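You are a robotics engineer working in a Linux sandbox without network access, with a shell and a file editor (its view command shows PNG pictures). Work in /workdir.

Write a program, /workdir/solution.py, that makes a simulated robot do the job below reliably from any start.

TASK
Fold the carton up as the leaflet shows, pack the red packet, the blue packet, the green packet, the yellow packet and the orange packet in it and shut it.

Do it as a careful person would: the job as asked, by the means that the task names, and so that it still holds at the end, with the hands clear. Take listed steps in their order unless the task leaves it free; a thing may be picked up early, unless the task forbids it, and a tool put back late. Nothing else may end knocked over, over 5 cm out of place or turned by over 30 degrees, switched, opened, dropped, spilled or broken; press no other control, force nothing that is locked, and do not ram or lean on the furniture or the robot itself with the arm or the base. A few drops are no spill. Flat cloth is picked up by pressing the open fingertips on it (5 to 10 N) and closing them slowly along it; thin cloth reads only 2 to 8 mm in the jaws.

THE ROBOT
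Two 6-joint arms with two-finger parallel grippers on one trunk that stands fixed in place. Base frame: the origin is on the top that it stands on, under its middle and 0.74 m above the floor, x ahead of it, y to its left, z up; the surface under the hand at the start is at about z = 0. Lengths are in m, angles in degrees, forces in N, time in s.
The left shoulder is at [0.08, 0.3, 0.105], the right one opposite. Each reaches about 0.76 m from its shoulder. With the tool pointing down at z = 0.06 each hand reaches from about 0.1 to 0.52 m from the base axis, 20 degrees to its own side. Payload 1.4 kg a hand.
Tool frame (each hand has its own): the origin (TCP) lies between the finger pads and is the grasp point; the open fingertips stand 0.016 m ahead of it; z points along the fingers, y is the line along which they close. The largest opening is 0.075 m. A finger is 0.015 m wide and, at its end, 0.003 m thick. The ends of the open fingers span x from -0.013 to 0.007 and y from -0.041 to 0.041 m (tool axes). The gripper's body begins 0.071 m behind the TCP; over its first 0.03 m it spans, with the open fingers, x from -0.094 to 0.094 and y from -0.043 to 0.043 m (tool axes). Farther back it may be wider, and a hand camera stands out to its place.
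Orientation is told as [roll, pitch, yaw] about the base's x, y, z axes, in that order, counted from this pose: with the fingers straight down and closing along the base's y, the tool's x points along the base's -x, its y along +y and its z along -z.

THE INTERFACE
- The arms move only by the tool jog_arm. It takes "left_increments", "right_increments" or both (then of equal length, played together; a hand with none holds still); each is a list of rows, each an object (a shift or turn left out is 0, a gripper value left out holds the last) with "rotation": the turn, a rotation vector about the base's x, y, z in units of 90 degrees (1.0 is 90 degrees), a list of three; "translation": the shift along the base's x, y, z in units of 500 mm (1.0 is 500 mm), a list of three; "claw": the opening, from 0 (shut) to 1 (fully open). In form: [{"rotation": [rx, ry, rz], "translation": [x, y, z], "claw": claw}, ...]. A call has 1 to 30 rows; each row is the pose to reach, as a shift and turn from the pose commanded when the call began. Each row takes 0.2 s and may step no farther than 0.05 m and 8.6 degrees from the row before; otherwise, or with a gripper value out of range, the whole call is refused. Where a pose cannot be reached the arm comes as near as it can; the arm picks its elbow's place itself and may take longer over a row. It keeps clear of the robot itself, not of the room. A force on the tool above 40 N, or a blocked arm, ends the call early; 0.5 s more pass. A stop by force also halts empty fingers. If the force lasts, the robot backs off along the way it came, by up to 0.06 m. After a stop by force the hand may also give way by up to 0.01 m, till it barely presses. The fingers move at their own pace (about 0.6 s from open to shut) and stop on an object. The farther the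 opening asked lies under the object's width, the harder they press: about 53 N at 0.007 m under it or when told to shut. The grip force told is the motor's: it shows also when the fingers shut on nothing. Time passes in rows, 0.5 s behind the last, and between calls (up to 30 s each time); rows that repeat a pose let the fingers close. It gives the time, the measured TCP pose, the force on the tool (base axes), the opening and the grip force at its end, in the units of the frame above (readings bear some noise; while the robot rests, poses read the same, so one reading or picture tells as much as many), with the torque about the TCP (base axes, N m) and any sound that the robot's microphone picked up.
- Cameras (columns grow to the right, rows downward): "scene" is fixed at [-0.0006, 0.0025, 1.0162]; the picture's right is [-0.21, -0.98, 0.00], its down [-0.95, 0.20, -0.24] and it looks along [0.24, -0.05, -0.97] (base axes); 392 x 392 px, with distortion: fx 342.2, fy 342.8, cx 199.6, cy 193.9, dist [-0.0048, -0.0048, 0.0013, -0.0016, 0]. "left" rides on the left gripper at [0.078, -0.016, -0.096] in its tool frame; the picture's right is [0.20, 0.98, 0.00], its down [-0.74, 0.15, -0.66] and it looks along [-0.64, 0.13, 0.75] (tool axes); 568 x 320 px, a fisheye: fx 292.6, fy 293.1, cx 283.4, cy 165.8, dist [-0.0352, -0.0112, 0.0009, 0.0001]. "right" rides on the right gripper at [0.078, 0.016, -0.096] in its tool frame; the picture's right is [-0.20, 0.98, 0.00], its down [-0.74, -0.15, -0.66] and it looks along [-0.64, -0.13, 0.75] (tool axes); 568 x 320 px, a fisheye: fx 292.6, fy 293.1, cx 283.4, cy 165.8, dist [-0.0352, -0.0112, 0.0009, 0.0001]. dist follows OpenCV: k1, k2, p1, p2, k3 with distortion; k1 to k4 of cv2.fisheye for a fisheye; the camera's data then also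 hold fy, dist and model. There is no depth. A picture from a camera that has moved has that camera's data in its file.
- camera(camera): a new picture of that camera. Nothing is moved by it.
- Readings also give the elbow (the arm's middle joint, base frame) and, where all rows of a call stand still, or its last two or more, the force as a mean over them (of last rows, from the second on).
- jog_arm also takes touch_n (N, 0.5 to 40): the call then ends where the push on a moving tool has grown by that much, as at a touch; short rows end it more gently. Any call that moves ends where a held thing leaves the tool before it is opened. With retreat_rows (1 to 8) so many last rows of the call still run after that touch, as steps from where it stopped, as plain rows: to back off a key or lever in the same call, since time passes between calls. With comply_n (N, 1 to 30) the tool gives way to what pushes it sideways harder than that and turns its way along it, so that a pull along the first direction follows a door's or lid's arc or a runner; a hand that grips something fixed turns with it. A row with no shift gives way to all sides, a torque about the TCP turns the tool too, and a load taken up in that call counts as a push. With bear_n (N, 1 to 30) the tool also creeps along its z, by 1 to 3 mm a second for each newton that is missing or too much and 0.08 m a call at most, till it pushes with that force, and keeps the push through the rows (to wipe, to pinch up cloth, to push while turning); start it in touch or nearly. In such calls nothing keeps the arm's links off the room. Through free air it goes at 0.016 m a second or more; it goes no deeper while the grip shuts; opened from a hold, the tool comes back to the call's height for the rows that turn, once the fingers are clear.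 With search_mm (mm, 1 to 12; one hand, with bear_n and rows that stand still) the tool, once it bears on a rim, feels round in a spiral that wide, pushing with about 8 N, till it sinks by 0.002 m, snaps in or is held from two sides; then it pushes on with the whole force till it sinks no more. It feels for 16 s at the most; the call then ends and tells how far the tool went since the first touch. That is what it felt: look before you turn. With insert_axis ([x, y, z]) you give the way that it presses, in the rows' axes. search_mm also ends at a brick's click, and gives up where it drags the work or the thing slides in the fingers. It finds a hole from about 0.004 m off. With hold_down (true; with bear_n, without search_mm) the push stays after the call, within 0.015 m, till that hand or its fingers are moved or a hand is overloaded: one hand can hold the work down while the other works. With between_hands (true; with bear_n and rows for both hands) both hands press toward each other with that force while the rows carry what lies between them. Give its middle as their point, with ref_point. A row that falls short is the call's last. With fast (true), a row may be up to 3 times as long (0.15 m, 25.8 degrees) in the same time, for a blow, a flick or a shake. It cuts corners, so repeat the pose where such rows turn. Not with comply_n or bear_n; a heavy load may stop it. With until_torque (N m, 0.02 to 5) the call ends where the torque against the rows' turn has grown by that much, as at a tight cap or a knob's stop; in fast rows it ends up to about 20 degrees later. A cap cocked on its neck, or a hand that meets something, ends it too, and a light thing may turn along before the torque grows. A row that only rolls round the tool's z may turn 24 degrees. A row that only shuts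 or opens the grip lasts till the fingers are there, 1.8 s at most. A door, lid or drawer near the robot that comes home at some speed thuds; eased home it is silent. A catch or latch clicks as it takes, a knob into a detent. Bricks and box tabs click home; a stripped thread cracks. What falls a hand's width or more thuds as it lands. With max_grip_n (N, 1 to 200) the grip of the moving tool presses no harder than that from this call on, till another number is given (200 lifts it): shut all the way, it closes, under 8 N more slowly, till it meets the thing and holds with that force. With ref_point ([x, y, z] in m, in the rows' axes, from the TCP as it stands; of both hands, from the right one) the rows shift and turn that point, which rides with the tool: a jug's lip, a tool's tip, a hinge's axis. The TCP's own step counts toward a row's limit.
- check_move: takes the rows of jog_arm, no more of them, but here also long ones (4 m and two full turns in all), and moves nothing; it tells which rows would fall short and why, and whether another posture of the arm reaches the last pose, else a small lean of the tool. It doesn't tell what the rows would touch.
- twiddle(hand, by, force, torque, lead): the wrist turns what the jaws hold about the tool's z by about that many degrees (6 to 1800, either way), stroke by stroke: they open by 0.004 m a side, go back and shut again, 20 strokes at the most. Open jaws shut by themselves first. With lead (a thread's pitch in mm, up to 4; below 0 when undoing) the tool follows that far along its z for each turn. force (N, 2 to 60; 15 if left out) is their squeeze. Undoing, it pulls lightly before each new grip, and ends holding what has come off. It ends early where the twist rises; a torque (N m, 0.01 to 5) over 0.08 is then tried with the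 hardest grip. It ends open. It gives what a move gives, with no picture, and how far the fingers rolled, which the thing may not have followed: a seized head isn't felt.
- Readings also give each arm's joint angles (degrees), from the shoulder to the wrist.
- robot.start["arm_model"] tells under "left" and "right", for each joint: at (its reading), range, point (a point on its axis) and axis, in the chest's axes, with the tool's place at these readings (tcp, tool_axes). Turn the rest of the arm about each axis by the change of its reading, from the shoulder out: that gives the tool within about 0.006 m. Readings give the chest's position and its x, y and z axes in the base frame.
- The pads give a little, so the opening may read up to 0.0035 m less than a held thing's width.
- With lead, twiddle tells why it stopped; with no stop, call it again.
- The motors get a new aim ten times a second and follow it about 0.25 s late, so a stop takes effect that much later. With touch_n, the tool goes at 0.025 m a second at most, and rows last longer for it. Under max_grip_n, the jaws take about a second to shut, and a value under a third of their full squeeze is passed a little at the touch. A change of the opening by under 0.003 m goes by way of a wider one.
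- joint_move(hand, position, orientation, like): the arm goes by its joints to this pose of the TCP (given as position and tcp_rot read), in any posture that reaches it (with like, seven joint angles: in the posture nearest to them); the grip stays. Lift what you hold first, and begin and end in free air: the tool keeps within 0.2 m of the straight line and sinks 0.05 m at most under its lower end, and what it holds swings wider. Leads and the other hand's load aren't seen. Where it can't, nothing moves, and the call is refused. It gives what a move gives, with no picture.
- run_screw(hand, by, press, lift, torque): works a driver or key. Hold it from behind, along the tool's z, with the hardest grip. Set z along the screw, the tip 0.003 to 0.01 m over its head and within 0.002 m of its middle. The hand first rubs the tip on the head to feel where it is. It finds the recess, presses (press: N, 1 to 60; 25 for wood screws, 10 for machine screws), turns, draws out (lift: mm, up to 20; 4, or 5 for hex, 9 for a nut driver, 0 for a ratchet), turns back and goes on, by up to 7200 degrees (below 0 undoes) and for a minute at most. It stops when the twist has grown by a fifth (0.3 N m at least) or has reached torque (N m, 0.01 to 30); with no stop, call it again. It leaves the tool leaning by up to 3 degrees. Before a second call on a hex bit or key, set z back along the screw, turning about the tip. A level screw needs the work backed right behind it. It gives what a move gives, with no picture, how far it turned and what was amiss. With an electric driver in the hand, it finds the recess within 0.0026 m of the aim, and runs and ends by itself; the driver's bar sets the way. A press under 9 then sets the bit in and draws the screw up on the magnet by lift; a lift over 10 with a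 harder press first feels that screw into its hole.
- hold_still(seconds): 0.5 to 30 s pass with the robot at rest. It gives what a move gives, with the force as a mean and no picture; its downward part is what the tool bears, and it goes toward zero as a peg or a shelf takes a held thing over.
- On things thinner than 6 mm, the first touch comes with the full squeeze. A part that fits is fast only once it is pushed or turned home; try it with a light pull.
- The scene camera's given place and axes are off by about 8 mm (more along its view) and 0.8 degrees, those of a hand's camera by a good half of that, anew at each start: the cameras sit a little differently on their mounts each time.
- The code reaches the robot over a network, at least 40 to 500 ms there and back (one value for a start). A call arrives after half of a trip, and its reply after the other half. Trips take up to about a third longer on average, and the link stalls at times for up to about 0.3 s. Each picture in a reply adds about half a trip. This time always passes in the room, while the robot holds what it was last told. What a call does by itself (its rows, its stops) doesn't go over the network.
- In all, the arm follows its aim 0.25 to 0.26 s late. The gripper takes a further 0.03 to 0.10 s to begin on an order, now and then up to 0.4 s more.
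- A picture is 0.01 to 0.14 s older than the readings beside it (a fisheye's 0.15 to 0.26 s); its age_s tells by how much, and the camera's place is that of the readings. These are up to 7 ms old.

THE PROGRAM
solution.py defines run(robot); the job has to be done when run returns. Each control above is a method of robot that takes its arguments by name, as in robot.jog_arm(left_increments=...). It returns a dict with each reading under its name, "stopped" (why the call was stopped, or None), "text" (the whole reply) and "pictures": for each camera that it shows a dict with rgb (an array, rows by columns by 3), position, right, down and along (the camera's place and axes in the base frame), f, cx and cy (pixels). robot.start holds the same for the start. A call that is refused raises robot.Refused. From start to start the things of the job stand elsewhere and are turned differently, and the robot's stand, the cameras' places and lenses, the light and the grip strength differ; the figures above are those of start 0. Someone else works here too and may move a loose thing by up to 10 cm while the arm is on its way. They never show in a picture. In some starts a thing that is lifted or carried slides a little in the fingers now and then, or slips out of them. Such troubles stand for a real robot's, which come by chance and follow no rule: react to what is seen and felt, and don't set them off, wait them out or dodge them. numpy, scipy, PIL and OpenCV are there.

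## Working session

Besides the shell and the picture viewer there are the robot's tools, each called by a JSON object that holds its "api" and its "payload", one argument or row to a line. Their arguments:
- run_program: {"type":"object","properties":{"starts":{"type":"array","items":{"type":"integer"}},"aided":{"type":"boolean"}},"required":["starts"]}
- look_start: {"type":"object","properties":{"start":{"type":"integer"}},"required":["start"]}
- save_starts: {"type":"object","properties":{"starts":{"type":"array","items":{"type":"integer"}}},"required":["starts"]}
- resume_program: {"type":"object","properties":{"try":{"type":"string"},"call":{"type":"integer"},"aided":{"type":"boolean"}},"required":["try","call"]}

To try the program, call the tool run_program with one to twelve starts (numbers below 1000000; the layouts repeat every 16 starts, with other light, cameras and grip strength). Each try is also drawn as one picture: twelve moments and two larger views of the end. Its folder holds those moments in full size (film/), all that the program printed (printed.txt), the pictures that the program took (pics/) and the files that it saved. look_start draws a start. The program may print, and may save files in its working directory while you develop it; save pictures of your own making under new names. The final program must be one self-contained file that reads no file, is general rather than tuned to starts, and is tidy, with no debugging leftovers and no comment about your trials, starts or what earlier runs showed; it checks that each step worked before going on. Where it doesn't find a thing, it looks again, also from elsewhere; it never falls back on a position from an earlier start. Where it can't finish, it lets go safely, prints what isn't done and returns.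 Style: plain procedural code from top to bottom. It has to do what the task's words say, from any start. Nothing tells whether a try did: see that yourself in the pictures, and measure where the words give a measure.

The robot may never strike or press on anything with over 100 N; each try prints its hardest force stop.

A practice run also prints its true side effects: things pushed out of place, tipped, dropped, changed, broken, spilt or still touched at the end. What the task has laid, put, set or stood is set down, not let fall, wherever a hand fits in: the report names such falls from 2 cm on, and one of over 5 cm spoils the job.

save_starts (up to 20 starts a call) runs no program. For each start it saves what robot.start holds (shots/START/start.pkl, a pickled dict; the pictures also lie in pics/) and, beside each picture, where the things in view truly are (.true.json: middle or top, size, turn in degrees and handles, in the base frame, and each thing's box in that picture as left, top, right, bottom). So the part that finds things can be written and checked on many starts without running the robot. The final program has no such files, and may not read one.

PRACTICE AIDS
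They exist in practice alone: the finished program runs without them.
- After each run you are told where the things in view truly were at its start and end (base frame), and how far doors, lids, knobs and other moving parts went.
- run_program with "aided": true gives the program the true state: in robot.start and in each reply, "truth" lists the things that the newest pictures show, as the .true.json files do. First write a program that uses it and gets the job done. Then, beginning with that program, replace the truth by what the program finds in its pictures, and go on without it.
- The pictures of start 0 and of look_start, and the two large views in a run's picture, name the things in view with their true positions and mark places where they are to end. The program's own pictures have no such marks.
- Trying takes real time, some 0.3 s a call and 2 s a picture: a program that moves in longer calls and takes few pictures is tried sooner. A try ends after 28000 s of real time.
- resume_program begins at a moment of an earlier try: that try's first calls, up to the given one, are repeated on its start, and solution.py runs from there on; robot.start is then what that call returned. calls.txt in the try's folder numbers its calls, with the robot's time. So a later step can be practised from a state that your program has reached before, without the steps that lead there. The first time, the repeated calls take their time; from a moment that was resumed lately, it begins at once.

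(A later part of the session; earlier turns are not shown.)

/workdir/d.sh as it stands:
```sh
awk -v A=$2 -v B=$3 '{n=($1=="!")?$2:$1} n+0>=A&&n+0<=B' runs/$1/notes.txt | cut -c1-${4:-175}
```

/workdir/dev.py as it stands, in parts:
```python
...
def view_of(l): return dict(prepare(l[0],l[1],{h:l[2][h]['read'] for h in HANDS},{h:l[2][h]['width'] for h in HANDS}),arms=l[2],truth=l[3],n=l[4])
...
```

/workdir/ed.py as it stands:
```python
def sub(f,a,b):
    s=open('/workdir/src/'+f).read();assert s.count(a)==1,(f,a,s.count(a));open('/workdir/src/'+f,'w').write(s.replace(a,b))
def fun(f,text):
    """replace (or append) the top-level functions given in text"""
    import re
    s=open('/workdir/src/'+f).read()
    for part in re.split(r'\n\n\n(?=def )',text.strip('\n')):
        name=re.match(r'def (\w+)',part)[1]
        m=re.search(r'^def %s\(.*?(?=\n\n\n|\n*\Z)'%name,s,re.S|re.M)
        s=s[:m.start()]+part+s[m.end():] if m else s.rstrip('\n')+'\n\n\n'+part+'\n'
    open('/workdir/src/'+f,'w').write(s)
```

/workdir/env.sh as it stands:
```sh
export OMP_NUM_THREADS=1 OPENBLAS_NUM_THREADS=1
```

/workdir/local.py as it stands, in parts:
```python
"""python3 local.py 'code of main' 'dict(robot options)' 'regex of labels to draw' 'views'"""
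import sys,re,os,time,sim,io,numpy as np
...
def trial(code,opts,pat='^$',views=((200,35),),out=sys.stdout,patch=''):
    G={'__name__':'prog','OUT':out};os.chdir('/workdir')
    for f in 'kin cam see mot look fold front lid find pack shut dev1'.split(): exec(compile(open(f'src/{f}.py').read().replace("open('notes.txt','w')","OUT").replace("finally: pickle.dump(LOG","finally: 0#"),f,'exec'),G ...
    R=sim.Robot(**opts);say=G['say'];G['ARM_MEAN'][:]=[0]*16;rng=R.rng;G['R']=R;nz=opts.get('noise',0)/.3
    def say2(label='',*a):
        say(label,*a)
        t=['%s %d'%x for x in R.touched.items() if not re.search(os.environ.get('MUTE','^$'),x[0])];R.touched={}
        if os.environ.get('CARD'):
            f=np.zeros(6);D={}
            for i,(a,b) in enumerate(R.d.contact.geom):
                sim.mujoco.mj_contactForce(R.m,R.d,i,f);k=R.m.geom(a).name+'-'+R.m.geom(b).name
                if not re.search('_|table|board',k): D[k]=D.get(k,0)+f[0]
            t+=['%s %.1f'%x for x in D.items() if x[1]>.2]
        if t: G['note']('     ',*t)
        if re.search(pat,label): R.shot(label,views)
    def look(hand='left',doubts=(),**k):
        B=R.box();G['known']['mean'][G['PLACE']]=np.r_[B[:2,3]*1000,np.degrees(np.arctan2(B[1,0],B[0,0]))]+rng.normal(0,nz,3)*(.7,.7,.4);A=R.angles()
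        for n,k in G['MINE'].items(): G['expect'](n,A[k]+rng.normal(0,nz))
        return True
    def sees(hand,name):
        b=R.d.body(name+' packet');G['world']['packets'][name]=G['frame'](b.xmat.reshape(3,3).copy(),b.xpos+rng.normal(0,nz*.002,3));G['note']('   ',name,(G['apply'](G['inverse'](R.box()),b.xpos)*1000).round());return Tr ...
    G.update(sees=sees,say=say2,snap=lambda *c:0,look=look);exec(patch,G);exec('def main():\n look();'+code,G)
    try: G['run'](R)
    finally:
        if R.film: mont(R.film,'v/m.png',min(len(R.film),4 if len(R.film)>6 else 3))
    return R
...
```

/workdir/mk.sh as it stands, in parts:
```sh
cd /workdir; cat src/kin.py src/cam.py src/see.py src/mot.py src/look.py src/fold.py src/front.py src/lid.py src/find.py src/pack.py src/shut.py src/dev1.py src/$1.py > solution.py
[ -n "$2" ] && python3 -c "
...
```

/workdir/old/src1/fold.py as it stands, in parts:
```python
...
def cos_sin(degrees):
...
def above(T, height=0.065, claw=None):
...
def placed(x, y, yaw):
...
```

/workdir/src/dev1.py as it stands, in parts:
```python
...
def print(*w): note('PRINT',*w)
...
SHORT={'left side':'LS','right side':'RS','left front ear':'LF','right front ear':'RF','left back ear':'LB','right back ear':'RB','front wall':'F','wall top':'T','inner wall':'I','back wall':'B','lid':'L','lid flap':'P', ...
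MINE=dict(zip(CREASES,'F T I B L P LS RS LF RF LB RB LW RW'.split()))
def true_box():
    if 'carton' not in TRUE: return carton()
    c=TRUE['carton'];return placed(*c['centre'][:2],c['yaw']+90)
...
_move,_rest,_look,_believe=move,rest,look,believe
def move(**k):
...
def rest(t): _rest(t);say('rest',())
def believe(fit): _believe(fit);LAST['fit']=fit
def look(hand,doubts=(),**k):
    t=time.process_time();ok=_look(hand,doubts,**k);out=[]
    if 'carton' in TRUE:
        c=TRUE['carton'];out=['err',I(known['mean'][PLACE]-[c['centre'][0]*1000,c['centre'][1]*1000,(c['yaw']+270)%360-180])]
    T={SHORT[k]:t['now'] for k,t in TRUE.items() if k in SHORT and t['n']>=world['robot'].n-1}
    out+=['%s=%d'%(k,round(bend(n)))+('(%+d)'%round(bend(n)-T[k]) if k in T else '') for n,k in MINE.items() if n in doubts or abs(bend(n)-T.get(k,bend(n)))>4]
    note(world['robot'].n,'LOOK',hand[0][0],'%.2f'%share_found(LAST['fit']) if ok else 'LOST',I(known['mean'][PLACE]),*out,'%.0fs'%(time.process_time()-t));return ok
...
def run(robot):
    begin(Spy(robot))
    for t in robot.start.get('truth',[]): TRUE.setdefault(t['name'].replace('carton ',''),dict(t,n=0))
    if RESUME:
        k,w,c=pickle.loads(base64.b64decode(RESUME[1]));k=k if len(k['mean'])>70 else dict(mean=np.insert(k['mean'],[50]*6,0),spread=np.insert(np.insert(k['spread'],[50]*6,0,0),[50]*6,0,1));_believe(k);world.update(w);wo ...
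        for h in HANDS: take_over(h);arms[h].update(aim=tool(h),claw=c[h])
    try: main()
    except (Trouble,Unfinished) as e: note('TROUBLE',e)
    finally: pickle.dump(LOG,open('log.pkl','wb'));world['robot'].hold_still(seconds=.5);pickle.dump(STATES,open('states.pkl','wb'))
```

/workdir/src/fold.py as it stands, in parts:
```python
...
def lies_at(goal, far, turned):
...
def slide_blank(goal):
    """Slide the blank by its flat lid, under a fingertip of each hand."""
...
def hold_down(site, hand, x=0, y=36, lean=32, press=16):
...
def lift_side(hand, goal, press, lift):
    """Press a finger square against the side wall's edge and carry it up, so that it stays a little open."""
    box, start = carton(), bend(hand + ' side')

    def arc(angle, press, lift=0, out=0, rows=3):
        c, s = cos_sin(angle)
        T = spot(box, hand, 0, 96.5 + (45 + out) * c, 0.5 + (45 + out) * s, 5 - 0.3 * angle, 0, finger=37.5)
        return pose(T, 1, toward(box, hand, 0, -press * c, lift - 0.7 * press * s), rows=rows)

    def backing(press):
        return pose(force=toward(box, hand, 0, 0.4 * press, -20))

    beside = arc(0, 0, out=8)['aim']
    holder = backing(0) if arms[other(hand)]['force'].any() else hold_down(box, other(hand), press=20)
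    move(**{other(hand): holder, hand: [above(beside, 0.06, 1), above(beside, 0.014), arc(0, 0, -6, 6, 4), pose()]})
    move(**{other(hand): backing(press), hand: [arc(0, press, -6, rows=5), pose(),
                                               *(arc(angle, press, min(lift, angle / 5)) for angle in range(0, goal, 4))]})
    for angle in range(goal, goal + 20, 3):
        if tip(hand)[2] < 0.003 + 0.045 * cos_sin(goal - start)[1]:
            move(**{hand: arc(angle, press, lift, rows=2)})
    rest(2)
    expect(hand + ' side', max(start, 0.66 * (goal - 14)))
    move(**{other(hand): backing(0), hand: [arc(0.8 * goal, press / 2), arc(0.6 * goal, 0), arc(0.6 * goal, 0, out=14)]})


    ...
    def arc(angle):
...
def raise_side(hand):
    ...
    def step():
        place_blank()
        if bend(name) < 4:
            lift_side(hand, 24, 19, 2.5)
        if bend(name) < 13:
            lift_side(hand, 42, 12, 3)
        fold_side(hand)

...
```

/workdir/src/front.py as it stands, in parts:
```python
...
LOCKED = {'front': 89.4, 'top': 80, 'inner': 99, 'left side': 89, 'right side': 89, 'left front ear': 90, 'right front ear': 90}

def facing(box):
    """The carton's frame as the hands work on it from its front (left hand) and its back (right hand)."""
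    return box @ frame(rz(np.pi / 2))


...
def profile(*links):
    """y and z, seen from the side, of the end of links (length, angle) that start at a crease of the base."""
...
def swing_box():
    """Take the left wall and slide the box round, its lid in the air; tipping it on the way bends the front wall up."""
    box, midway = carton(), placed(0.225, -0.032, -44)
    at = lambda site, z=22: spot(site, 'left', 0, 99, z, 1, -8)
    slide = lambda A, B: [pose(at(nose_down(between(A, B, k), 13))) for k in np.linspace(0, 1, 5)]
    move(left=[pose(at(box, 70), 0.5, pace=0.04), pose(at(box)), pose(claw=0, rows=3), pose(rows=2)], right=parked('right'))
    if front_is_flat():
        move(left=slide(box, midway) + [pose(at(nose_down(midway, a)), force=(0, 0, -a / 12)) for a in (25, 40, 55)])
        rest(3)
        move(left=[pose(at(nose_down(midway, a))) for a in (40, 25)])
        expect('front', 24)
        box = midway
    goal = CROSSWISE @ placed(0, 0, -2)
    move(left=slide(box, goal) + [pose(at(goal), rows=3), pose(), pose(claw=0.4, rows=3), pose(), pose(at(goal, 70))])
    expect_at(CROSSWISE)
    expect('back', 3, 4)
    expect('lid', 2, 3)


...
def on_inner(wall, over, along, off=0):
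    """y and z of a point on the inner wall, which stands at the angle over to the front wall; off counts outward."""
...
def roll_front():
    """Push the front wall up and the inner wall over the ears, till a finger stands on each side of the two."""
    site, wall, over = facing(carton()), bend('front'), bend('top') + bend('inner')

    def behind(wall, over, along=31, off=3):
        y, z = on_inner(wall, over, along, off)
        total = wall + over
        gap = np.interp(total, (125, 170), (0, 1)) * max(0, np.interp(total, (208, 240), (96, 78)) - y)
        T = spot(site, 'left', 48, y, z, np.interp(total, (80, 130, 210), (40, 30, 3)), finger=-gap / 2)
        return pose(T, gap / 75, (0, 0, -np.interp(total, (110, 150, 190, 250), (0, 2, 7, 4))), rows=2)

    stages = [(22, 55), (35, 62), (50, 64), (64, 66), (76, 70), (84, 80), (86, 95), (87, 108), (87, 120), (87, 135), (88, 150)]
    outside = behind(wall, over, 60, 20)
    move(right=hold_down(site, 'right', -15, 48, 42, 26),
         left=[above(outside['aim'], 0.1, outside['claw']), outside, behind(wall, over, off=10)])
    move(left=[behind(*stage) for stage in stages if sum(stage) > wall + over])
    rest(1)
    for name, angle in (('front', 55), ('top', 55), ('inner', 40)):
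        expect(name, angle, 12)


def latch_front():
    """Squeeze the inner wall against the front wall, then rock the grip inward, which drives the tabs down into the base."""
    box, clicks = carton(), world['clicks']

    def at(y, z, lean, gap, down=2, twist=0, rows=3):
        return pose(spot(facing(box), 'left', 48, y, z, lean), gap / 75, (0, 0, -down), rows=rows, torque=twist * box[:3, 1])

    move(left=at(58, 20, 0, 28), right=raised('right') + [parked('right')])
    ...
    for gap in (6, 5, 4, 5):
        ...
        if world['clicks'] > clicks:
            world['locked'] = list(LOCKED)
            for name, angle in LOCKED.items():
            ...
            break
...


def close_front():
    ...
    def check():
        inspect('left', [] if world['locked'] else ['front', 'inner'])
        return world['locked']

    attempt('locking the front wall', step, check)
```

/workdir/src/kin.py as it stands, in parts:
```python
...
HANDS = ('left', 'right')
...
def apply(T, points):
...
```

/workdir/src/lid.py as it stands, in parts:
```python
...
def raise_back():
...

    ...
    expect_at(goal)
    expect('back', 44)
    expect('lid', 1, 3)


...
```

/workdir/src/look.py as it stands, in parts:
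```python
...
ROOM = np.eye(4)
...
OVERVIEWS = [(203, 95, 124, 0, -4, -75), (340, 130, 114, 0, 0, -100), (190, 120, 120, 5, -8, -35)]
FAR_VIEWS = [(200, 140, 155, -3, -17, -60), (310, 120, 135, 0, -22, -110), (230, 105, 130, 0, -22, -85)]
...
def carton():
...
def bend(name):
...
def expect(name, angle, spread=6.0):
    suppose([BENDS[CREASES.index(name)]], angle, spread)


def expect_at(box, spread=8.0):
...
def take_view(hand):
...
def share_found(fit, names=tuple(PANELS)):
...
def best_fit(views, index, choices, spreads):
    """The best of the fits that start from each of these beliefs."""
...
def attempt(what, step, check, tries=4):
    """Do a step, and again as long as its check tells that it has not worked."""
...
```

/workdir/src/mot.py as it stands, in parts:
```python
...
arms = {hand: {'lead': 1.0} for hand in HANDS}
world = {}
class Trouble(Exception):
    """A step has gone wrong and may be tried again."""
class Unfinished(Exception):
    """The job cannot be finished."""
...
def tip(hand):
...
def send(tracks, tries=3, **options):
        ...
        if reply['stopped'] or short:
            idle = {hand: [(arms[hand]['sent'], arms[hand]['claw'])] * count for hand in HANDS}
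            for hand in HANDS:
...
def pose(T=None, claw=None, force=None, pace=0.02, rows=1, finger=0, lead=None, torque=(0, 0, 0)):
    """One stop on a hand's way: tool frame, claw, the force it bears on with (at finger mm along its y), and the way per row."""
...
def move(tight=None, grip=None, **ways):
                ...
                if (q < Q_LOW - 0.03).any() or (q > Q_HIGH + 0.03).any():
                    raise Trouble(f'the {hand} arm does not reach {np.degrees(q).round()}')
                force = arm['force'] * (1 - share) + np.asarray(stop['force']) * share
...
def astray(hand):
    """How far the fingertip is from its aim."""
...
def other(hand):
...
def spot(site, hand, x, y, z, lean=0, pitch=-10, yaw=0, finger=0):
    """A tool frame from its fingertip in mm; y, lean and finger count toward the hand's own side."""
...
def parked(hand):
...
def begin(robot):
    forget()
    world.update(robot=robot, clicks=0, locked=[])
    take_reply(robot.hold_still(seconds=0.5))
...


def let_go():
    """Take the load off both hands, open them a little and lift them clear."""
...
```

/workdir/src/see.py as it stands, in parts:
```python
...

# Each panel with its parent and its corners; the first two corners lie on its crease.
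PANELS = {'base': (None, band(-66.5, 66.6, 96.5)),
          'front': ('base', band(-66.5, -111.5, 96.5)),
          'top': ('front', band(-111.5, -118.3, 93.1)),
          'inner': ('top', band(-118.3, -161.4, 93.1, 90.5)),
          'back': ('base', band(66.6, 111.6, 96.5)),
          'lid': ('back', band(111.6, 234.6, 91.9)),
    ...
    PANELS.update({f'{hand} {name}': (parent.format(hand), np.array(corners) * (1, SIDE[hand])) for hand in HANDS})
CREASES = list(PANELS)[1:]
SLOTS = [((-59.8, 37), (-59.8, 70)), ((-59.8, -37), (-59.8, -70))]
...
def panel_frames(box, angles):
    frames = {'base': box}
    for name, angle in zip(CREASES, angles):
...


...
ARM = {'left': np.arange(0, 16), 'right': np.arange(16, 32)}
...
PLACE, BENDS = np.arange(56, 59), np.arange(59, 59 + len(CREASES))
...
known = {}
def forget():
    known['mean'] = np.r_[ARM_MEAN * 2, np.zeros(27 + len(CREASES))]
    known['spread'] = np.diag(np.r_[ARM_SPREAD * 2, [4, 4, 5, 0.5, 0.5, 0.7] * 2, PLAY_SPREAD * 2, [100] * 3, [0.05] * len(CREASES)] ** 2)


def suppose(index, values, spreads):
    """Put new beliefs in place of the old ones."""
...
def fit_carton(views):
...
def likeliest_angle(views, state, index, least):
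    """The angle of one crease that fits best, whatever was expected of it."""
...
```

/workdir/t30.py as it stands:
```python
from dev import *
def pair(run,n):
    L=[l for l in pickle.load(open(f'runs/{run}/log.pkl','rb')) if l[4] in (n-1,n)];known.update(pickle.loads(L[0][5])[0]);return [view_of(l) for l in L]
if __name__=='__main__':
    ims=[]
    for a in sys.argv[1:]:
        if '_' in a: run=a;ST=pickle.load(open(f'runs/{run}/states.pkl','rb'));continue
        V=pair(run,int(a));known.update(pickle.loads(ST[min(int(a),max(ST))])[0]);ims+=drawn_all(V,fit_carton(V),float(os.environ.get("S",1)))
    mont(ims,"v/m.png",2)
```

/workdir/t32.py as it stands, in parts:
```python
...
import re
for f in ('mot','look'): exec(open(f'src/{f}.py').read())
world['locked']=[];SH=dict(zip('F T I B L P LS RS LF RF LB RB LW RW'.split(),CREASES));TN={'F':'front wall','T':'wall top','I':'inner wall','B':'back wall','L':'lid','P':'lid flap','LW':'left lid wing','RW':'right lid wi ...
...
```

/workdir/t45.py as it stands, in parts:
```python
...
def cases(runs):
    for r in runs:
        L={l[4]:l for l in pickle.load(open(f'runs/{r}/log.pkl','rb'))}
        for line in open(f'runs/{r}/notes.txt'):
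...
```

```bash
cd /workdir && cat > cnt.sh <<'E'
for r in runs/$1_*; do printf '%s: ' ${r#runs/}; awk '$2~/^[a-z_]+$/&&$1!="PRINT"{c[$2]++} END{n=split("slide_blank lift_side fold_side fold_ear swing_box crease_top roll_front latch_front raise_back fold_wing fold_flap turn_tray hover let_go",k," ");for(i=1;i<=n;i++)printf "%s %d ",substr(k[i],1,6),c[k[i]];print ""}' $r/notes.txt; done
E
sh cnt.sh 061; sh d.sh 061_start9 146 166 150; echo; sh d.sh 061_start2 118 121 150; sh d.sh 061_start2 128 134 150;  grep -h "swing_box" runs/061_start[28]/notes.txt | cut -c1-140
```

```text
061_start1: slide_ 1 lift_s 40 fold_s 8 fold_e 12 swing_ 4 crease 3 roll_f 2 latch_ 5 raise_ 5 fold_w 6 fold_f 3 turn_t 4 hover 10 let_go 0 
061_start10: slide_ 2 lift_s 40 fold_s 8 fold_e 15 swing_ 4 crease 3 roll_f 2 latch_ 5 raise_ 5 fold_w 6 fold_f 3 turn_t 4 hover 10 let_go 4 
061_start12: slide_ 1 lift_s 42 fold_s 10 fold_e 12 swing_ 4 crease 3 roll_f 8 latch_ 27 raise_ 5 fold_w 6 fold_f 3 turn_t 4 hover 10 let_go 4 
061_start2: slide_ 1 lift_s 39 fold_s 8 fold_e 14 swing_ 4 crease 3 roll_f 2 latch_ 5 raise_ 5 fold_w 6 fold_f 3 turn_t 4 hover 10 let_go 2 
061_start3: slide_ 1 lift_s 40 fold_s 8 fold_e 12 swing_ 4 crease 3 roll_f 2 latch_ 5 raise_ 5 fold_w 6 fold_f 3 turn_t 4 hover 10 let_go 0 
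061_start7: slide_ 2 lift_s 39 fold_s 8 fold_e 12 swing_ 4 crease 3 roll_f 2 latch_ 5 raise_ 5 fold_w 6 fold_f 3 turn_t 4 hover 10 let_go 0 
061_start8: slide_ 1 lift_s 40 fold_s 8 fold_e 12 swing_ 4 crease 3 roll_f 2 latch_ 5 raise_ 5 fold_w 6 fold_f 3 turn_t 4 hover 10 let_go 0 
061_start9: slide_ 2 lift_s 39 fold_s 8 fold_e 12 swing_ 4 crease 3 roll_f 2 latch_ 5 raise_ 5 fold_w 6 fold_f 3 turn_t 4 hover 10 let_go 0 
147 LOOK l 0.44 242,-6,-92 err -4,-4,0 F=16(-2) T=36(-3) 4s
148 roll_front box=249,0,1,269,0 B=12 F=18 LW=1 ora=368,-211,19,126,7 | l -133,43,39 e-1,-2,0 f-1,0,2 w0/42 | r 60,-27,-6 e6,-5,-11 f-3,0,20 w0/40
149 roll_front F=85 I=32 LF=89 LS=90 RS=92 T=88 ora=367,-211,18,126,2 | l -45,40,32 e9,-3,11 f-1,-1,13 w37/5
150 rest F=87 I=39 RS=91 T=90 ora=367,-211,18,126,1
   ! 151 jog_arm stopped in row 4 (left hand): the held thing left the tool
   ! 154 jog_arm stopped in row 3 (left hand): the held thing left the tool
   ! 155 joint_move stopped (left hand): the held thing left the tool
157 latch_front box=248,0,3,268,2 B=11 F=89 I=50 LF=90 RF=90 RS=90 T=98 ora=366,-215,18,128,0 | l -48,42,21 e3,-1,1 f-4,-2,1 w28/3 | r 284,22,161 e-1,
158 latch_front box=249,-2,5,267,3 F=91 I=83 LF=92 RF=92 T=81 ora=365,-218,18,129,0 | l -51,41,27 e7,0,8 f2,3,6 w18/30
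159 latch_front box=247,0,5,268,3 F=90 I=110 LF=90 RF=90 RS=88 T=70 ora=365,-219,18,130,0 | l -56,44,23 e1,0,-1 f2,2,1 w9/32
   ! 160 jog_arm heard: click, click
160 latch_front box=247,0,2,268,0 F=91 I=100 RS=89 T=80 | l -56,41,19 e2,-3,-3 f-4,-1,15 w13/33
161 latch_front box=246,12,8,268,4 F=89 I=98 T=81 ora=365,-220,18,130,0 | l -48,46,78 e0,1,-2 f0,0,-2 w75/0
164 LOOK l 0.45 241,8,-92 err -5,-4,0 1s
165 take_front box=247,17,7,269,3 B=4 F=90 I=99 L=2 T=82 | l -55,40,18 e-2,-1,-4 f0,-2,3 w9/35
166 raise_back box=266,17,34,-86,22 I=100 L=0 T=81 | l -57,41,21 e-4,1,-1 f-2,-3,-2 w9/35 | r 262,-39,134 e1,1,-1 f0,1,2 w75/0

119 LOOK r 0.67 186,-34,1 err 6,2,0 RB=88(+0) 2s
120 fold_ear | l 5,49,4 e-2,5,-1 f0,-1,14 w0/37 | r -96,-104,23 e-2,-2,-1 f-1,0,3 w45/0
   ! 121 jog_arm right hand out of reach, row 21 (row 21: the arm would meet the robot's body
128 fold_ear box=179,-40,2,1,0 F=0 RF=99 RS=88 | r -50,-60,26 e0,0,0 f0,3,1 w4/1
129 let_go box=179,-39,2,0,0 RB=87 RS=87 | l 7,43,89 e2,-5,4 f0,-1,-2 w15/0
130 let_go box=194,-34,2,1,0 RF=58 RS=84 | r -61,-62,86 e4,4,1 f1,0,-2 w20/0
133 LOOK r 0.65 199,-32,1 err 5,2,0 RS=80(-4) RF=59(+1) 3s
134 fold_ear | l 4,48,3 e-1,4,-2 f0,-1,14 w0/40 | r -72,-65,25 e5,0,0 f1,-1,2 w45/0
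141 swing_box box=194,-30,2,1,0 LS=90 | l 3,96,21 e-5,0,-1 f0,1,5 w2/52 | r 67,-254,162 e6,2,2 f1,2,2 w0/40
142 swing_box box=198,-10,51,-42,49 B=-1 F=49 I=1 LS=88 RF=89 T=2 | l -14,101,63 e-7,-1,-5 f0,1,9 w2/52
144 swing_box box=218,-29,28,-43,20 F=25 LS=87 T=1 | l -5,101,48 e1,-1,-1 f-4,0,-2 w2/52
145 swing_box box=231,-18,3,268,1 B=1 F=24 LS=86 | l -7,101,68 e1,3,-2 f0,-1,-2 w30/0
129 swing_box box=189,-13,2,0,0 LS=90 | l 2,91,20 e-3,0,-2 f0,1,4 w2/52 | r 70,-273,160 e-1,-1,0 f2,2,1 w0/40
130 swing_box box=200,-6,54,-43,52 B=-1 F=52 I=1 LF=88 LS=88 T=1 | l -12,93,66 e-5,-5,-2 f-2,1,10 w2/52
132 swing_box box=218,-18,28,-44,22 F=26 LS=89 | l -2,93,47 e-1,-1,-1 f-4,0,-2 w2/52
133 swing_box box=235,-8,7,268,5 B=0 LS=86 L=1 yel=355,-242,18,-30,0 | l 3,93,71 e1,-1,1 f0,0,-2 w30/0
```

```bash
cd /workdir && sh d.sh 061_start12 191 260 130 | grep -E "LOOK|roll_front|click|crease"; grep -h "roll_front" runs/061_start{1,2,3,7,8,10}/notes.txt | grep -v "| r" | cut -c1-130
```

```text
208 LOOK l 0.56 257,-17,-92 err -7,1,1 F=50(-2) T=58(+37) I=94(+81) L=-4(-6) 5s
209 roll_front box=264,-21,1,269,0 B=5 F=28 L=3 RB=87 T=20 | l -80,34,26 e0,-8,-9 f3,3,2 w38/0 | r 50,-30,-5 e6,-7,-10 f-3,2,19 w0
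210 roll_front F=22 | l -69,37,16 e-5,-5,-5 f-1,2,3 w37/0
225 LOOK l 0.57 254,-6,-97 err -7,-2,1 F=11(-21) T=61(+40) I=-1(-14) L=-6(-7) 6s
226 roll_front box=262,-4,1,262,0 L=4 ora=296,-299,18,132,1 | l -124,41,46 e6,2,4 f-1,0,3 w0/45 | r 59,-27,-6 e8,-6,-11 f-2,1,19 w
227 roll_front F=87 I=38 LF=89 LS=89 RS=89 T=91 ora=296,-300,18,132,0 | l -48,40,26 e10,0,5 f0,0,8 w37/0
   ! 232 jog_arm heard: click, click
236 LOOK l 0.63 251,5,-99 err -6,-1,0 L=-3(-6) RB=81(-6) 1s
247 LOOK l 0.71 260,-6,-88 err -6,-3,0 B=42 2s
257 LOOK l 0.72 271,15,-109 err -6,-3,0 RW=90 2s
145 roll_front F=85 I=25 LF=89 LS=90 RS=92 T=91 | l -47,42,33 e11,-3,12 f-2,0,14 w38/5
157 roll_front F=83 I=40 LF=91 LS=90 RS=92 T=80 | l -54,51,34 e10,0,13 f-1,0,14 w38/8
145 roll_front F=88 I=44 LF=90 LS=90 RS=90 T=96 yel=287,-280,18,-33,0 | l -52,38,18 e9,-1,-3 f2,0,5 w37/1
149 roll_front F=87 I=40 LF=89 LS=90 RS=91 T=90 | l -49,43,27 e10,-1,6 f-1,0,6 w37/1
145 roll_front F=88 I=32 LF=90 LS=89 RS=92 T=92 yel=357,-242,18,-30,0 | l -45,43,30 e6,-3,8 f-1,1,12 w37/0
176 roll_front F=84 I=39 LF=89 LS=88 RS=92 T=79 | l -47,43,35 e9,-1,14 f-1,0,16 w38/7
```

```bash
cd /workdir && . ./env.sh; cp -r src old/src_061; cat t32.py; python3 - <<'E'
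from ed import *
sub('mot.py',"idle = {hand: [(arms[hand]['sent'], arms[hand]['claw'])] * count for hand in HANDS}","idle = {hand: [(0.75 * arm['sent'] + 0.25 * arm['read'], arm['claw'])] * count for hand, arm in arms.items()}")
sub('mot.py',"does not reach {np.degrees(q).round()}'","does not reach'")
fun('look.py','''
def look(hands, doubts=(), shapes=None, touched=True):
    """Bring the beliefs in line with new pictures, and tell whether they fit.

    All angles are tried for the creases in doubt; shapes gives sets of angles to try for a chain of creases.
    """
    views = [take_view(hand) for hand in hands]
    loose = np.r_[PLACE, BENDS, ARM[hands[0]][12:15]]
    creeps = (np.abs(known['mean'][BENDS]) > 1) & ~np.isin(CREASES, world['locked'])
    drift = np.r_[5, 5, 2, np.where(creeps, 2, 0.3)] * (1 if touched else 0.05)
    known['spread'][loose, loose] += np.r_[drift, [0.4] * 3] ** 2
    fit = fit_carton(views)
    if shapes:
        index = BENDS[[CREASES.index(name) for name in shapes]]
        fit = best_fit(views, index, zip(*shapes.values()), 8)
        suppose(index, fit['mean'][index], 5)
    if share_found(fit) < 0.42:
        around = [(x, y, 0) for x in range(-90, 91, 45) for y in range(-90, 91, 45)]
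        fit = best_fit(views, PLACE, known['mean'][PLACE] + around, (18, 18, 9))
        if share_found(fit) < 0.36:
            return False
        suppose(PLACE, fit['mean'][PLACE], (4, 4, 2))
        fit = fit_carton(views)
    for name in doubts:
        index = BENDS[CREASES.index(name)]
        angle = likeliest_angle(views, fit['mean'], index, -40 if 'ear' in name else 0)
        if abs(angle - fit['mean'][index]) > 4:
            rival = best_fit(views, [index], [angle], 4)
            if rival['score'] > fit['score'] + 1:
                fit = rival
                suppose([index], fit['mean'][index], 4)
    believe(fit)
    return True


def inspect(hand, doubts=(), shapes=None):
    views = [(viewer, place) for viewer in (hand, other(hand)) for place in OVERVIEWS]
    for viewer, place in 2 * (views if carton()[1, 0] > -0.7 else [('left', place) for place in FAR_VIEWS]):
        if go_look(viewer, place) and look([viewer, other(viewer)], doubts, shapes):
            return
    raise Unfinished('the carton is not to be seen')


def go_look(hand, place, claw=0, site=ROOM):
    """Bring a hand's camera to a place and park the other hand. Tells whether they got there."""
    try:
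        move(**{hand: pose(spot(site, hand, *place), claw, pace=0.04), other(hand): parked(other(hand))})
    except Trouble as trouble:
        print('Going to look:', trouble)
        let_go()
        return False
    return True
''')
sub('dev1.py',"def look(hand,doubts=(),**k):\n    t=time.process_time();ok=_look(hand,doubts,**k);out=[]","def look(hand,doubts=(),shapes=None,**k):\n    t=time.process_time();ok=_look(hand,doubts,shapes,**k);out=[];doubts=[*doubts,*(shapes or ())]")
E
cat > t47.py <<'E'
"""replay looks: t47.py 'run:n ...' doubts shapes [prior]"""
from dev import *
for f in 'mot look fold front lid find pack shut'.split(): exec(open(f'src/{f}.py').read())
s=open('src/dev1.py').read();exec(s[s.index('SHORT='):s.index('def true_box')])
for a in sys.argv[1].split():
    r,n=a.split(':');n=int(n);L={l[4]:l for l in pickle.load(open(f'runs/{r}/log.pkl','rb'))}
    k,w,_=pickle.loads(L[n-1][5]);known.update(k);world.update(w);V={L[i][0]:view_of(L[i]) for i in(n-1,n)};take_view=V.get
    for x,y in eval(sys.argv[4] if len(sys.argv)>4 else '{}').items(): expect(x,y,3)
    D,S=eval(sys.argv[2]),eval(sys.argv[3]);t=time.time();ok=look(list(V),D,S)
    T={SHORT[k]:t['now'] for k,t in L[n][3].items() if k in SHORT}
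    print(a,ok,*['%s=%d(%d)'%(MINE[c],bend(c),T.get(MINE[c],999)) for c in CREASES if c in [*D,*(S or())]],'%.0fs'%(time.time()-t))
E
python3 t47.py "061_start12:173 061_start12:208 061_start12:225 061_start12:161 061_start9:147" "[]" "{'front':(25,25,25,50,50,50,50,70,89),'top':(2,20,42,20,55,55,65,70,80),'inner':(0,10,2,10,15,45,70,85,99)}"
```

```text
# replay looks offline: run(s), regex of the step before, doubts, optional wrong prior
from dev import *
import re
for f in ('mot','look'): exec(open(f'src/{f}.py').read())
world['locked']=[];SH=dict(zip('F T I B L P LS RS LF RF LB RB LW RW'.split(),CREASES));TN={'F':'front wall','T':'wall top','I':'inner wall','B':'back wall','L':'lid','P':'lid flap','LW':'left lid wing','RW':'right lid wing'}
def looks(run,pat):
    last='';L=pickle.load(open(f'runs/{run}/log.pkl','rb'))
    for line in open(f'runs/{run}/notes.txt'):
        w=line.split()
        if w[1]=='LOOK':
            P=[l for l in L if l[4] in (int(w[0])-1,int(w[0]))]
            if re.search(pat,last) and len(P)==2: yield last,P
        elif w[0].isdigit() and w[1] not in ('rest','let_go','leave_front'): last=w[1]
def replay(P,doubts,prior={}):
    global take_view
    known.update(pickle.loads(P[0][5])[0])
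    for k,v in prior.items(): expect(SH[k],v)
    V={l[0]:view_of(l) for l in P};take_view=V.get
    return look(list(V),[SH[k] for k in doubts])
def true(P,k): t=P[1][3].get(TN.get(k,SH[k]));return (round(t['now']),'' if t['n']>=P[0][4] else '?') if t else (0,'??')
if __name__=='__main__':
    for run in sys.argv[1].split():
        out=[]
        for last,P in looks(run,sys.argv[2]):
            t=time.time();D=sys.argv[3].split();replay(P,D,eval(sys.argv[4]))
            out.append('%d '%P[1][4]+' '.join('%s%d(%d%s)'%(k,round(bend(SH[k])),*true(P,k)) for k in D))
        print(run,'; '.join(out),'%.0fs'%(time.time()-t),flush=True)
061_start12:173 True F=47(51) T=58(56) I=16(15) 20s
061_start12:208 True F=40(51) T=62(21) I=48(13) 20s
061_start12:225 True F=27(32) T=34(20) I=-5(12) 19s
061_start12:161 True F=13(19) T=41(39) I=1(1) 19s
061_start9:147 True F=15(17) T=39(39) I=0(1) 17s
```

```bash
cd /workdir && . ./env.sh; S=1 python3 t30.py 061_start12 208 407; sh d.sh 061_start12 203 206 200
```

```text
   ! 203 joint_move stopped (left hand): the held thing left the tool
204 latch_front box=265,-12,2,268,0 F=91 I=10 LF=93 LS=74 RF=101 T=11 ora=297,-299,18,131,0 | l -67,18,18 e6,-2,-4 f0,0,14 w7/26
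205 latch_front box=264,-18,4,267,2 F=52 I=13 LF=87 RF=88 T=21 | l -75,22,83 e6,2,3 f1,0,-2 w75/0
```

View /workdir/v/m.png

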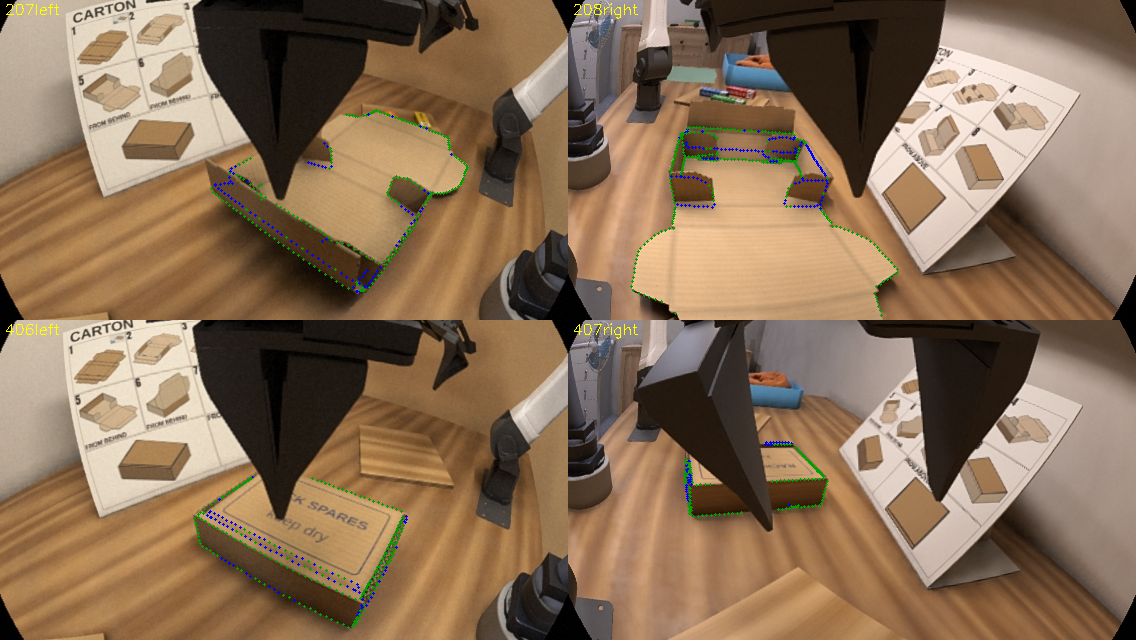

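```bash
cd /workdir && . ./env.sh; python3 - <<'E'
from ed import *
sub('see.py',"CREASES = list(PANELS)[1:]","CREASES = list(PANELS)")
sub('see.py',"# Each panel with its parent and its corners; the first two corners lie on its crease.","# Each panel with its parent and its corners; the first two corners lie on its crease. The base can tip on the table.")
sub('see.py',"frames = {'base': box}","frames = {None: box}")
sub('see.py',"[0.05] * len(CREASES)] ** 2)\n","[0.05] * len(CREASES)] ** 2)\n    known['creep'] = np.array([0.01 if name == 'base' else 0.3 for name in CREASES])\n")
sub('look.py',"    suppose([BENDS[CREASES.index(name)]], angle, spread)\n","    suppose([BENDS[CREASES.index(name)]], angle, spread)\n    known['creep'][CREASES.index(name)] = min(2, 0.6 * spread)\n")
sub('look.py',"""    creeps = (np.abs(known['mean'][BENDS]) > 1) & ~np.isin(CREASES, world['locked'])
    drift = np.r_[5, 5, 2, np.where(creeps, 2, 0.3)]""","    drift = np.r_[5, 5, 2, known['creep']]")
sub('mot.py',"locked=[])","latched=False, packets={})")
sub('front.py',"world['locked'] = list(LOCKED)","world['latched'] = True")
sub('front.py',"""    expect('back', 3, 4)
    expect('lid', 2, 3)
""","""    for name in ('base', 'back', 'lid'):
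        expect(name, 1.5, 3)
""")
sub('front.py',"""        inspect('left', [] if world['locked'] else ['front', 'inner'])
        return world['locked']

    attempt('locking the front wall', step, check)""","""        inspect('left', shapes=None if world['latched'] else UNLOCKED)
        return world['latched']

    attempt('locking the front wall', step, check, 6)""")
sub('front.py',"\n\n\ndef facing","""
UNLOCKED = {'front': (25, 25, 25, 50, 50, 50, 50, 70), 'top': (2, 20, 42, 20, 55, 55, 65, 70), 'inner': (0, 10, 2, 10, 15, 45, 70, 85)}


def facing""")
sub('lid.py',"    expect('back', 44)\n","    expect('base', 0, 0.05)\n    expect('back', 44)\n")
sub('dev1.py',"'F T I B L P","'X F T I B L P")
sub('dev1.py',"k=k if len(k['mean'])>70 else dict(mean=np.insert(k['mean'],[50]*6,0),spread=np.insert(np.insert(k['spread'],[50]*6,0,0),[50]*6,0,1));_believe(k);world.update(w)","restore(k,w)")
sub('dev1.py',"def true_box","""def restore(k,w):
    world.update(w)
    if 'creep' not in k:
        k=dict(mean=np.insert(k['mean'],59,0),spread=np.insert(np.insert(k['spread'],59,0,0),59,0,1));k['spread'][59,59]=1e-4;world['latched']=bool(w['locked'])
        k['creep']=np.where((abs(k['mean'][BENDS])>1)&~np.isin(CREASES,w['locked']),2,.3);k['creep'][0]=.01
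    known.update(k)
def true_box""")
s=open('t47.py').read().replace("known.update(k);world.update(w)","restore(k,w)").replace("ok=look(list(V),D,S)","ok=look(list(V),D,S);c=L[n][3]['carton'];ok=(ok,'%.2f'%share_found(FIT),(known['mean'][PLACE][:2]-np.array(c['centre'][:2])*1000).round(),round(bend('base')),c['tilt'])").replace("for a in sys","_b=believe\ndef believe(f):\n    global FIT;FIT=f;_b(f)\nfor a in sys");open('t47.py','w').write(s)
s=open('local.py').read().replace("G['expect'](n,A[k]+rng.normal(0,nz))","k=='X' or G['expect'](n,A[k]+rng.normal(0,nz))").replace("doubts=(),**k","doubts=(),shapes=None,**k");open('local.py','w').write(s)
E
python3 t47.py "061_start12:173 061_start12:208 061_start12:225" "[]" "UNLOCKED" "dict(base=1.5,back=1.5,lid=1.5)"; python3 t47.py "061_start12:161 061_start9:147 061_start9:164 061_start8:136 061_start1:143" "['front','top']" "None" "dict(base=1.5,back=1.5,lid=1.5)"
```

```text
061_start12:173 (True, '0.76', array([-6., -1.]), 3, 3) F=51(51) T=57(56) I=15(15) 16s
061_start12:208 (True, '0.69', array([-8.,  1.]), 2, 2) F=52(51) T=24(21) I=10(13) 19s
061_start12:225 (True, '0.66', array([-7., -3.]), 4, 4) F=32(32) T=20(20) I=9(12) 20s
061_start12:161 (True, '0.69', array([-5., -1.]), 3, 3) F=17(19) T=36(39) 7s
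061_start9:147 (True, '0.50', array([-4., -4.]), 3, 4) F=17(17) T=37(39) 7s
061_start9:164 (True, '0.48', array([-2., -6.]), 3, 4) F=89(89) T=91(81) 7s
061_start8:136 (True, '0.66', array([-2., -2.]), 5, 5) F=25(25) T=0(1) 7s
061_start1:143 (True, '0.63', array([-3., -3.]), 0, 0) F=21(18) T=34(39) 7s
```

```bash
cd /workdir && . ./env.sh; python3 - <<'E'
from ed import *
fun('fold.py','''
def place_blank(far=0.025, aside=0.027):
    """Bring the blank square between the arms, on the side of the table where its lid had room."""
    side = world.setdefault('free side', apply(carton(), (0.12, 0, 0))[1])
    goal = placed(0.178, np.clip(side, -aside, aside), 0)
    lies_well = lambda: lies_at(goal, far, 6) and abs(carton()[1, 3]) < aside + 0.014

    def check():
        inspect('left')
        return lies_well()

    if not lies_well():
        attempt('placing the blank', lambda: slide_blank(goal), check, 6)
''')
sub('fold.py','''    place_blank()
    box, s, end''','''    place_blank(aside=0.015 if name == 'right front ear' else 0.027)
    box, s, end''')
sub('fold.py',"def arc(angle, press, lift=0, out=0, rows=3):","def arc(angle, press, lift=0, out=0, rows=3, up=0):")
sub('fold.py',"0.5 + (45 + out) * s, 5","0.5 + up + (45 + out) * s, 5")
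sub('fold.py','''    for angle in range(goal, goal + 20, 3):
        if tip(hand)[2] < 0.003 + 0.045 * cos_sin(goal - start)[1]:
            move(**{hand: arc(angle, press, lift, rows=2)})
''','''    for up in range(0, 16, 2):
        if astray(hand) > 0.03:
            raise Trouble('the finger slid off the edge')
        if tip(hand)[2] < 0.003 + 0.045 * cos_sin(goal - start)[1]:
            move(**{hand: arc(goal, press, lift, rows=2, up=up)})
''')
sub('front.py','''    outside = behind(wall, over, 60, 20)
    move(right=hold_down(site, 'right', -15, 48, 42, 26),
         left=[above(outside['aim'], 0.1, outside['claw']), outside, behind(wall, over, off=10)])
    move(left=[behind(*stage) for stage in stages if sum(stage) > wall + over])
''','''    way = [behind(wall, over, 60, 20), behind(wall, over, off=10)]
    if wall + over > 100:
        way, wall = [against(wall, 25), against(wall, 4), against(75), against(88)], 88
    move(right=hold_down(site, 'right', -15, 48, 42, 26), left=[above(way[0]['aim'], 0.1, way[0]['claw']), *way[:2]])
    move(left=way[2:] + [behind(*stage) for stage in stages if sum(stage) > min(wall + over, 230)])
''')
sub('front.py','''    stages = [(22''','''    def against(wall, off=2):
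        return pose(spot(site, 'left', 48, *profile((32, wall), (off, wall - 90)), 50, finger=30), 0.8, rows=2)

    stages = [(22''')
E
for f in "F=52,T=57,I=16" "F=55,T=58,I=50" "F=55,T=62,I=72" "F=51,T=21,I=13"; do echo $f; MUTE='tip:base' python3 local.py "roll_front()" "dict(lay=0,box=(.24,-.01,-90),fold=dict(LS=87,RS=87,LF=89,RF=89,LB=89,RB=89,$f),mu=.7,noise=.15,seed=1)" 'xx' | cut -c1-130 | tail -6|head -3; done
```

```text
F=52,T=57,I=16
      l_tip:I 1
3 roll_front F=59 | l -73,43,13 e-13,-4,-9 f-3,1,8 w37/0
      l_tip:F 9 l_tip:I 5 l_tip:T 2 l_fin:T 2 l_fin:F 3
F=55,T=58,I=50
2 roll_front box=240,-10,1,-90,0 F=55 I=50 LB=89 LF=89 LS=87 RB=89 RF=89 RS=87 T=58 | l -69,47,48 e0,-1,0 f-2,1,-7 w60/0 | r 49,-1
3 roll_front F=49 I=80 LS=89 RS=89 T=42 | l -76,46,13 e-16,-1,-8 f-4,1,8 w43/0
      l_tip:F 6 l_tip:T 18 l_fin:I 54 l_fin:T 17
F=55,T=62,I=72
2 roll_front box=240,-10,1,-90,0 F=55 I=66 LB=89 LF=89 LS=90 RB=89 RF=89 RS=90 T=56 | l -68,47,49 e0,0,0 f-2,1,-7 w60/0 | r 49,-15
3 roll_front F=63 I=98 LF=94 LS=91 RF=94 RS=91 T=24 | l -66,44,20 e-6,-3,-1 f-10,-7,9 w43/0
      l_tip:F 11 l_tip:I 51 l_tip:T 13 l_fin:I 6 l_fin:T 15
F=51,T=21,I=13
   ! 3 jog_arm PEAK 34 N
3 roll_front F=90 I=38 LF=91 LS=90 RF=91 RS=90 T=94 | l -52,48,24 e8,1,3 f-2,0,12 w37/0
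      l_tip:I 7
```

```bash
cd /workdir && . ./env.sh; python3 - <<'E'
from ed import *
fun('front.py','''
def roll_front():
    """Push the front wall up and the inner wall over the ears, till a finger stands on each side of the two."""
    site, wall, over = facing(carton()), bend('front'), bend('top') + bend('inner')

    def behind(wall, over, along=31, off=3):
        y, z = on_inner(wall, over, along, off)
        total = wall + over
        gap = np.interp(total, (125, 170), (0, 1)) * max(0, np.interp(total, (208, 240), (96, 78)) - y)
        T = spot(site, 'left', 48, y, z, np.interp(total, (80, 130, 210), (40, 30, 3)), finger=-gap / 2)
        return pose(T, gap / 75, (0, 0, -np.interp(total, (110, 150, 190, 250), (0, 2, 7, 4))), rows=2)

    def astride(wall, off=2, along=32, lean=50, gap=60, down=0):
        T = spot(site, 'left', 48, *profile((along, wall), (off, wall - 90)), lean, finger=gap / 2)
        return pose(T, gap / 75, (0, 0, -down), rows=2)

    if wall + over < 100:
        stages = [(22, 55), (35, 62), (50, 64), (64, 66), (76, 70), (84, 80), (86, 95), (87, 108), (87, 120), (87, 135), (88, 150)]
        way = [behind(wall, over, 60, 20), behind(wall, over, off=10), *(behind(*stage) for stage in stages if sum(stage) > wall + over)]
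    else:
        way = [astride(wall, 12, 75), astride(wall, 5), astride(75), astride(90), astride(90, 2, 33, 30, 45, 2),
               astride(90, 3, 30, 15, 42, 6), astride(90, 6, 22, 3, 37, 5)]
    move(right=hold_down(site, 'right', -15, 48, 42, 24), left=[above(way[0]['aim'], 0.1, way[0]['claw']), *way[:2]])
    move(left=way[2:])
    rest(1)
''')
E
for f in "F=52,T=57,I=16" "F=55,T=58,I=50" "F=55,T=62,I=72" "F=45,T=50,I=8"; do echo $f; MUTE='tip:base' python3 local.py "roll_front()" "dict(lay=0,box=(.24,-.01,-90),fold=dict(LS=87,RS=87,LF=89,RF=89,LB=89,RB=89,$f),mu=.7,noise=.15,seed=1)" 'xx' | cut -c1-130 | tail -6|head -3; done
```

```text
F=52,T=57,I=16
2 roll_front box=240,-10,1,-90,0 F=52 I=16 LB=89 LF=89 LS=87 RB=89 RF=89 RS=87 T=57 | l -71,47,46 e0,0,0 f-5,0,9 w60/0 | r 49,-15,
3 roll_front F=88 I=36 LF=90 LS=90 RF=90 RS=90 T=95 | l -50,47,24 e3,0,0 f-11,-8,2 w37/0
      l_tip:F 11 l_tip:I 5
F=55,T=58,I=50
2 roll_front box=240,-10,1,-90,0 F=55 I=50 LB=89 LF=89 LS=87 RB=89 RF=89 RS=87 T=58 | l -69,47,48 e0,0,0 f-5,0,9 w60/0 | r 49,-15,
3 roll_front F=86 I=67 LF=90 LS=92 RF=90 RS=92 T=74 | l -53,46,20 e1,-1,-5 f-12,-8,0 w37/0
      l_tip:F 6 l_tip:I 5
F=55,T=62,I=72
2 roll_front box=240,-10,1,-90,0 F=55 I=66 LB=89 LF=88 LS=90 RB=89 RF=88 RS=90 T=56 | l -69,47,48 e0,0,0 f-5,0,9 w60/0 | r 49,-15,
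3 roll_front F=86 I=80 LF=90 LS=92 RF=90 RS=92 T=66 | l -55,45,18 e-2,-2,-7 f-12,-8,-1 w37/0
      l_tip:F 7 l_tip:I 7
F=45,T=50,I=8
2 roll_front box=240,-10,1,-90,0 F=44 I=8 LB=89 LF=89 LS=87 RB=89 RF=89 RS=87 T=50 | l -73,47,43 e0,0,0 f-5,0,9 w60/0 | r 49,-15,5
3 roll_front F=64 I=93 LF=88 LS=90 RF=88 RS=90 T=29 | l -65,46,23 e-12,-1,-1 f-14,-8,3 w44/0
      l_tip:F 53 l_tip:I 53 l_tip:T 32 l_fin:T 6
```

```bash
cd /workdir && . ./env.sh; python3 - <<'E'
from ed import *
sub('front.py',"""    def astride(wall, off=2, along=32, lean=50, gap=60, down=0):
        T = spot(site, 'left', 48, *profile((along, wall), (off, wall - 90)), lean""","""    def astride(wall, off=2, along=32, lean=50, gap=55, down=0):
        T = spot(site, 'left', 48, *profile((along, wall), (off, 0)), lean""")
sub('front.py',"astride(wall, 12, 75), astride(wall, 5), astride(75)","astride(wall, 55, 40), astride(wall, 6), astride(75)")
E
for f in "F=52,T=57,I=16" "F=55,T=62,I=72" "F=45,T=50,I=8" "F=40,T=50,I=8" "F=35,T=57,I=16"; do echo $f; MUTE='tip:base' python3 local.py "roll_front()" "dict(lay=0,box=(.24,-.01,-90),fold=dict(LS=87,RS=87,LF=89,RF=89,LB=89,RB=89,$f),mu=.7,noise=.15,seed=1)" 'xx' | cut -c1-130 | tail -5|head -2; done
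```

```text
F=52,T=57,I=16
3 roll_front box=240,-11,1,-90,0 F=88 I=35 LF=90 LS=90 RF=90 RS=90 T=95 | l -50,47,24 e4,0,0 f-12,-9,2 w37/0
      l_tip:I 23 l_tip:F 34
F=55,T=62,I=72
3 roll_front F=86 I=80 LF=90 LS=92 RF=90 RS=92 T=66 | l -55,45,18 e-2,-2,-7 f-12,-8,-1 w37/0
      l_tip:F 8 l_tip:I 7
F=45,T=50,I=8
3 roll_front box=240,-14,1,-90,0 F=88 I=30 LF=90 LS=91 RF=90 RS=91 T=97 | l -51,47,28 e6,0,4 f-12,-9,4 w37/0
      l_tip:I 27 l_tip:F 32
F=40,T=50,I=8
3 roll_front F=91 I=35 LF=98 LS=92 RF=98 RS=92 T=88 | l -50,47,29 e10,0,8 f-2,0,14 w37/0
      l_tip:I 10 l_tip:F 11
F=35,T=57,I=16
3 roll_front box=240,-14,1,-90,0 F=62 I=95 LF=91 LS=90 RF=133 RS=92 T=27 | l -66,48,26 e-9,1,2 f-14,-8,4 w44/0
      l_tip:I 56 l_tip:F 45 l_tip:T 32 l_tip:LF 0
```

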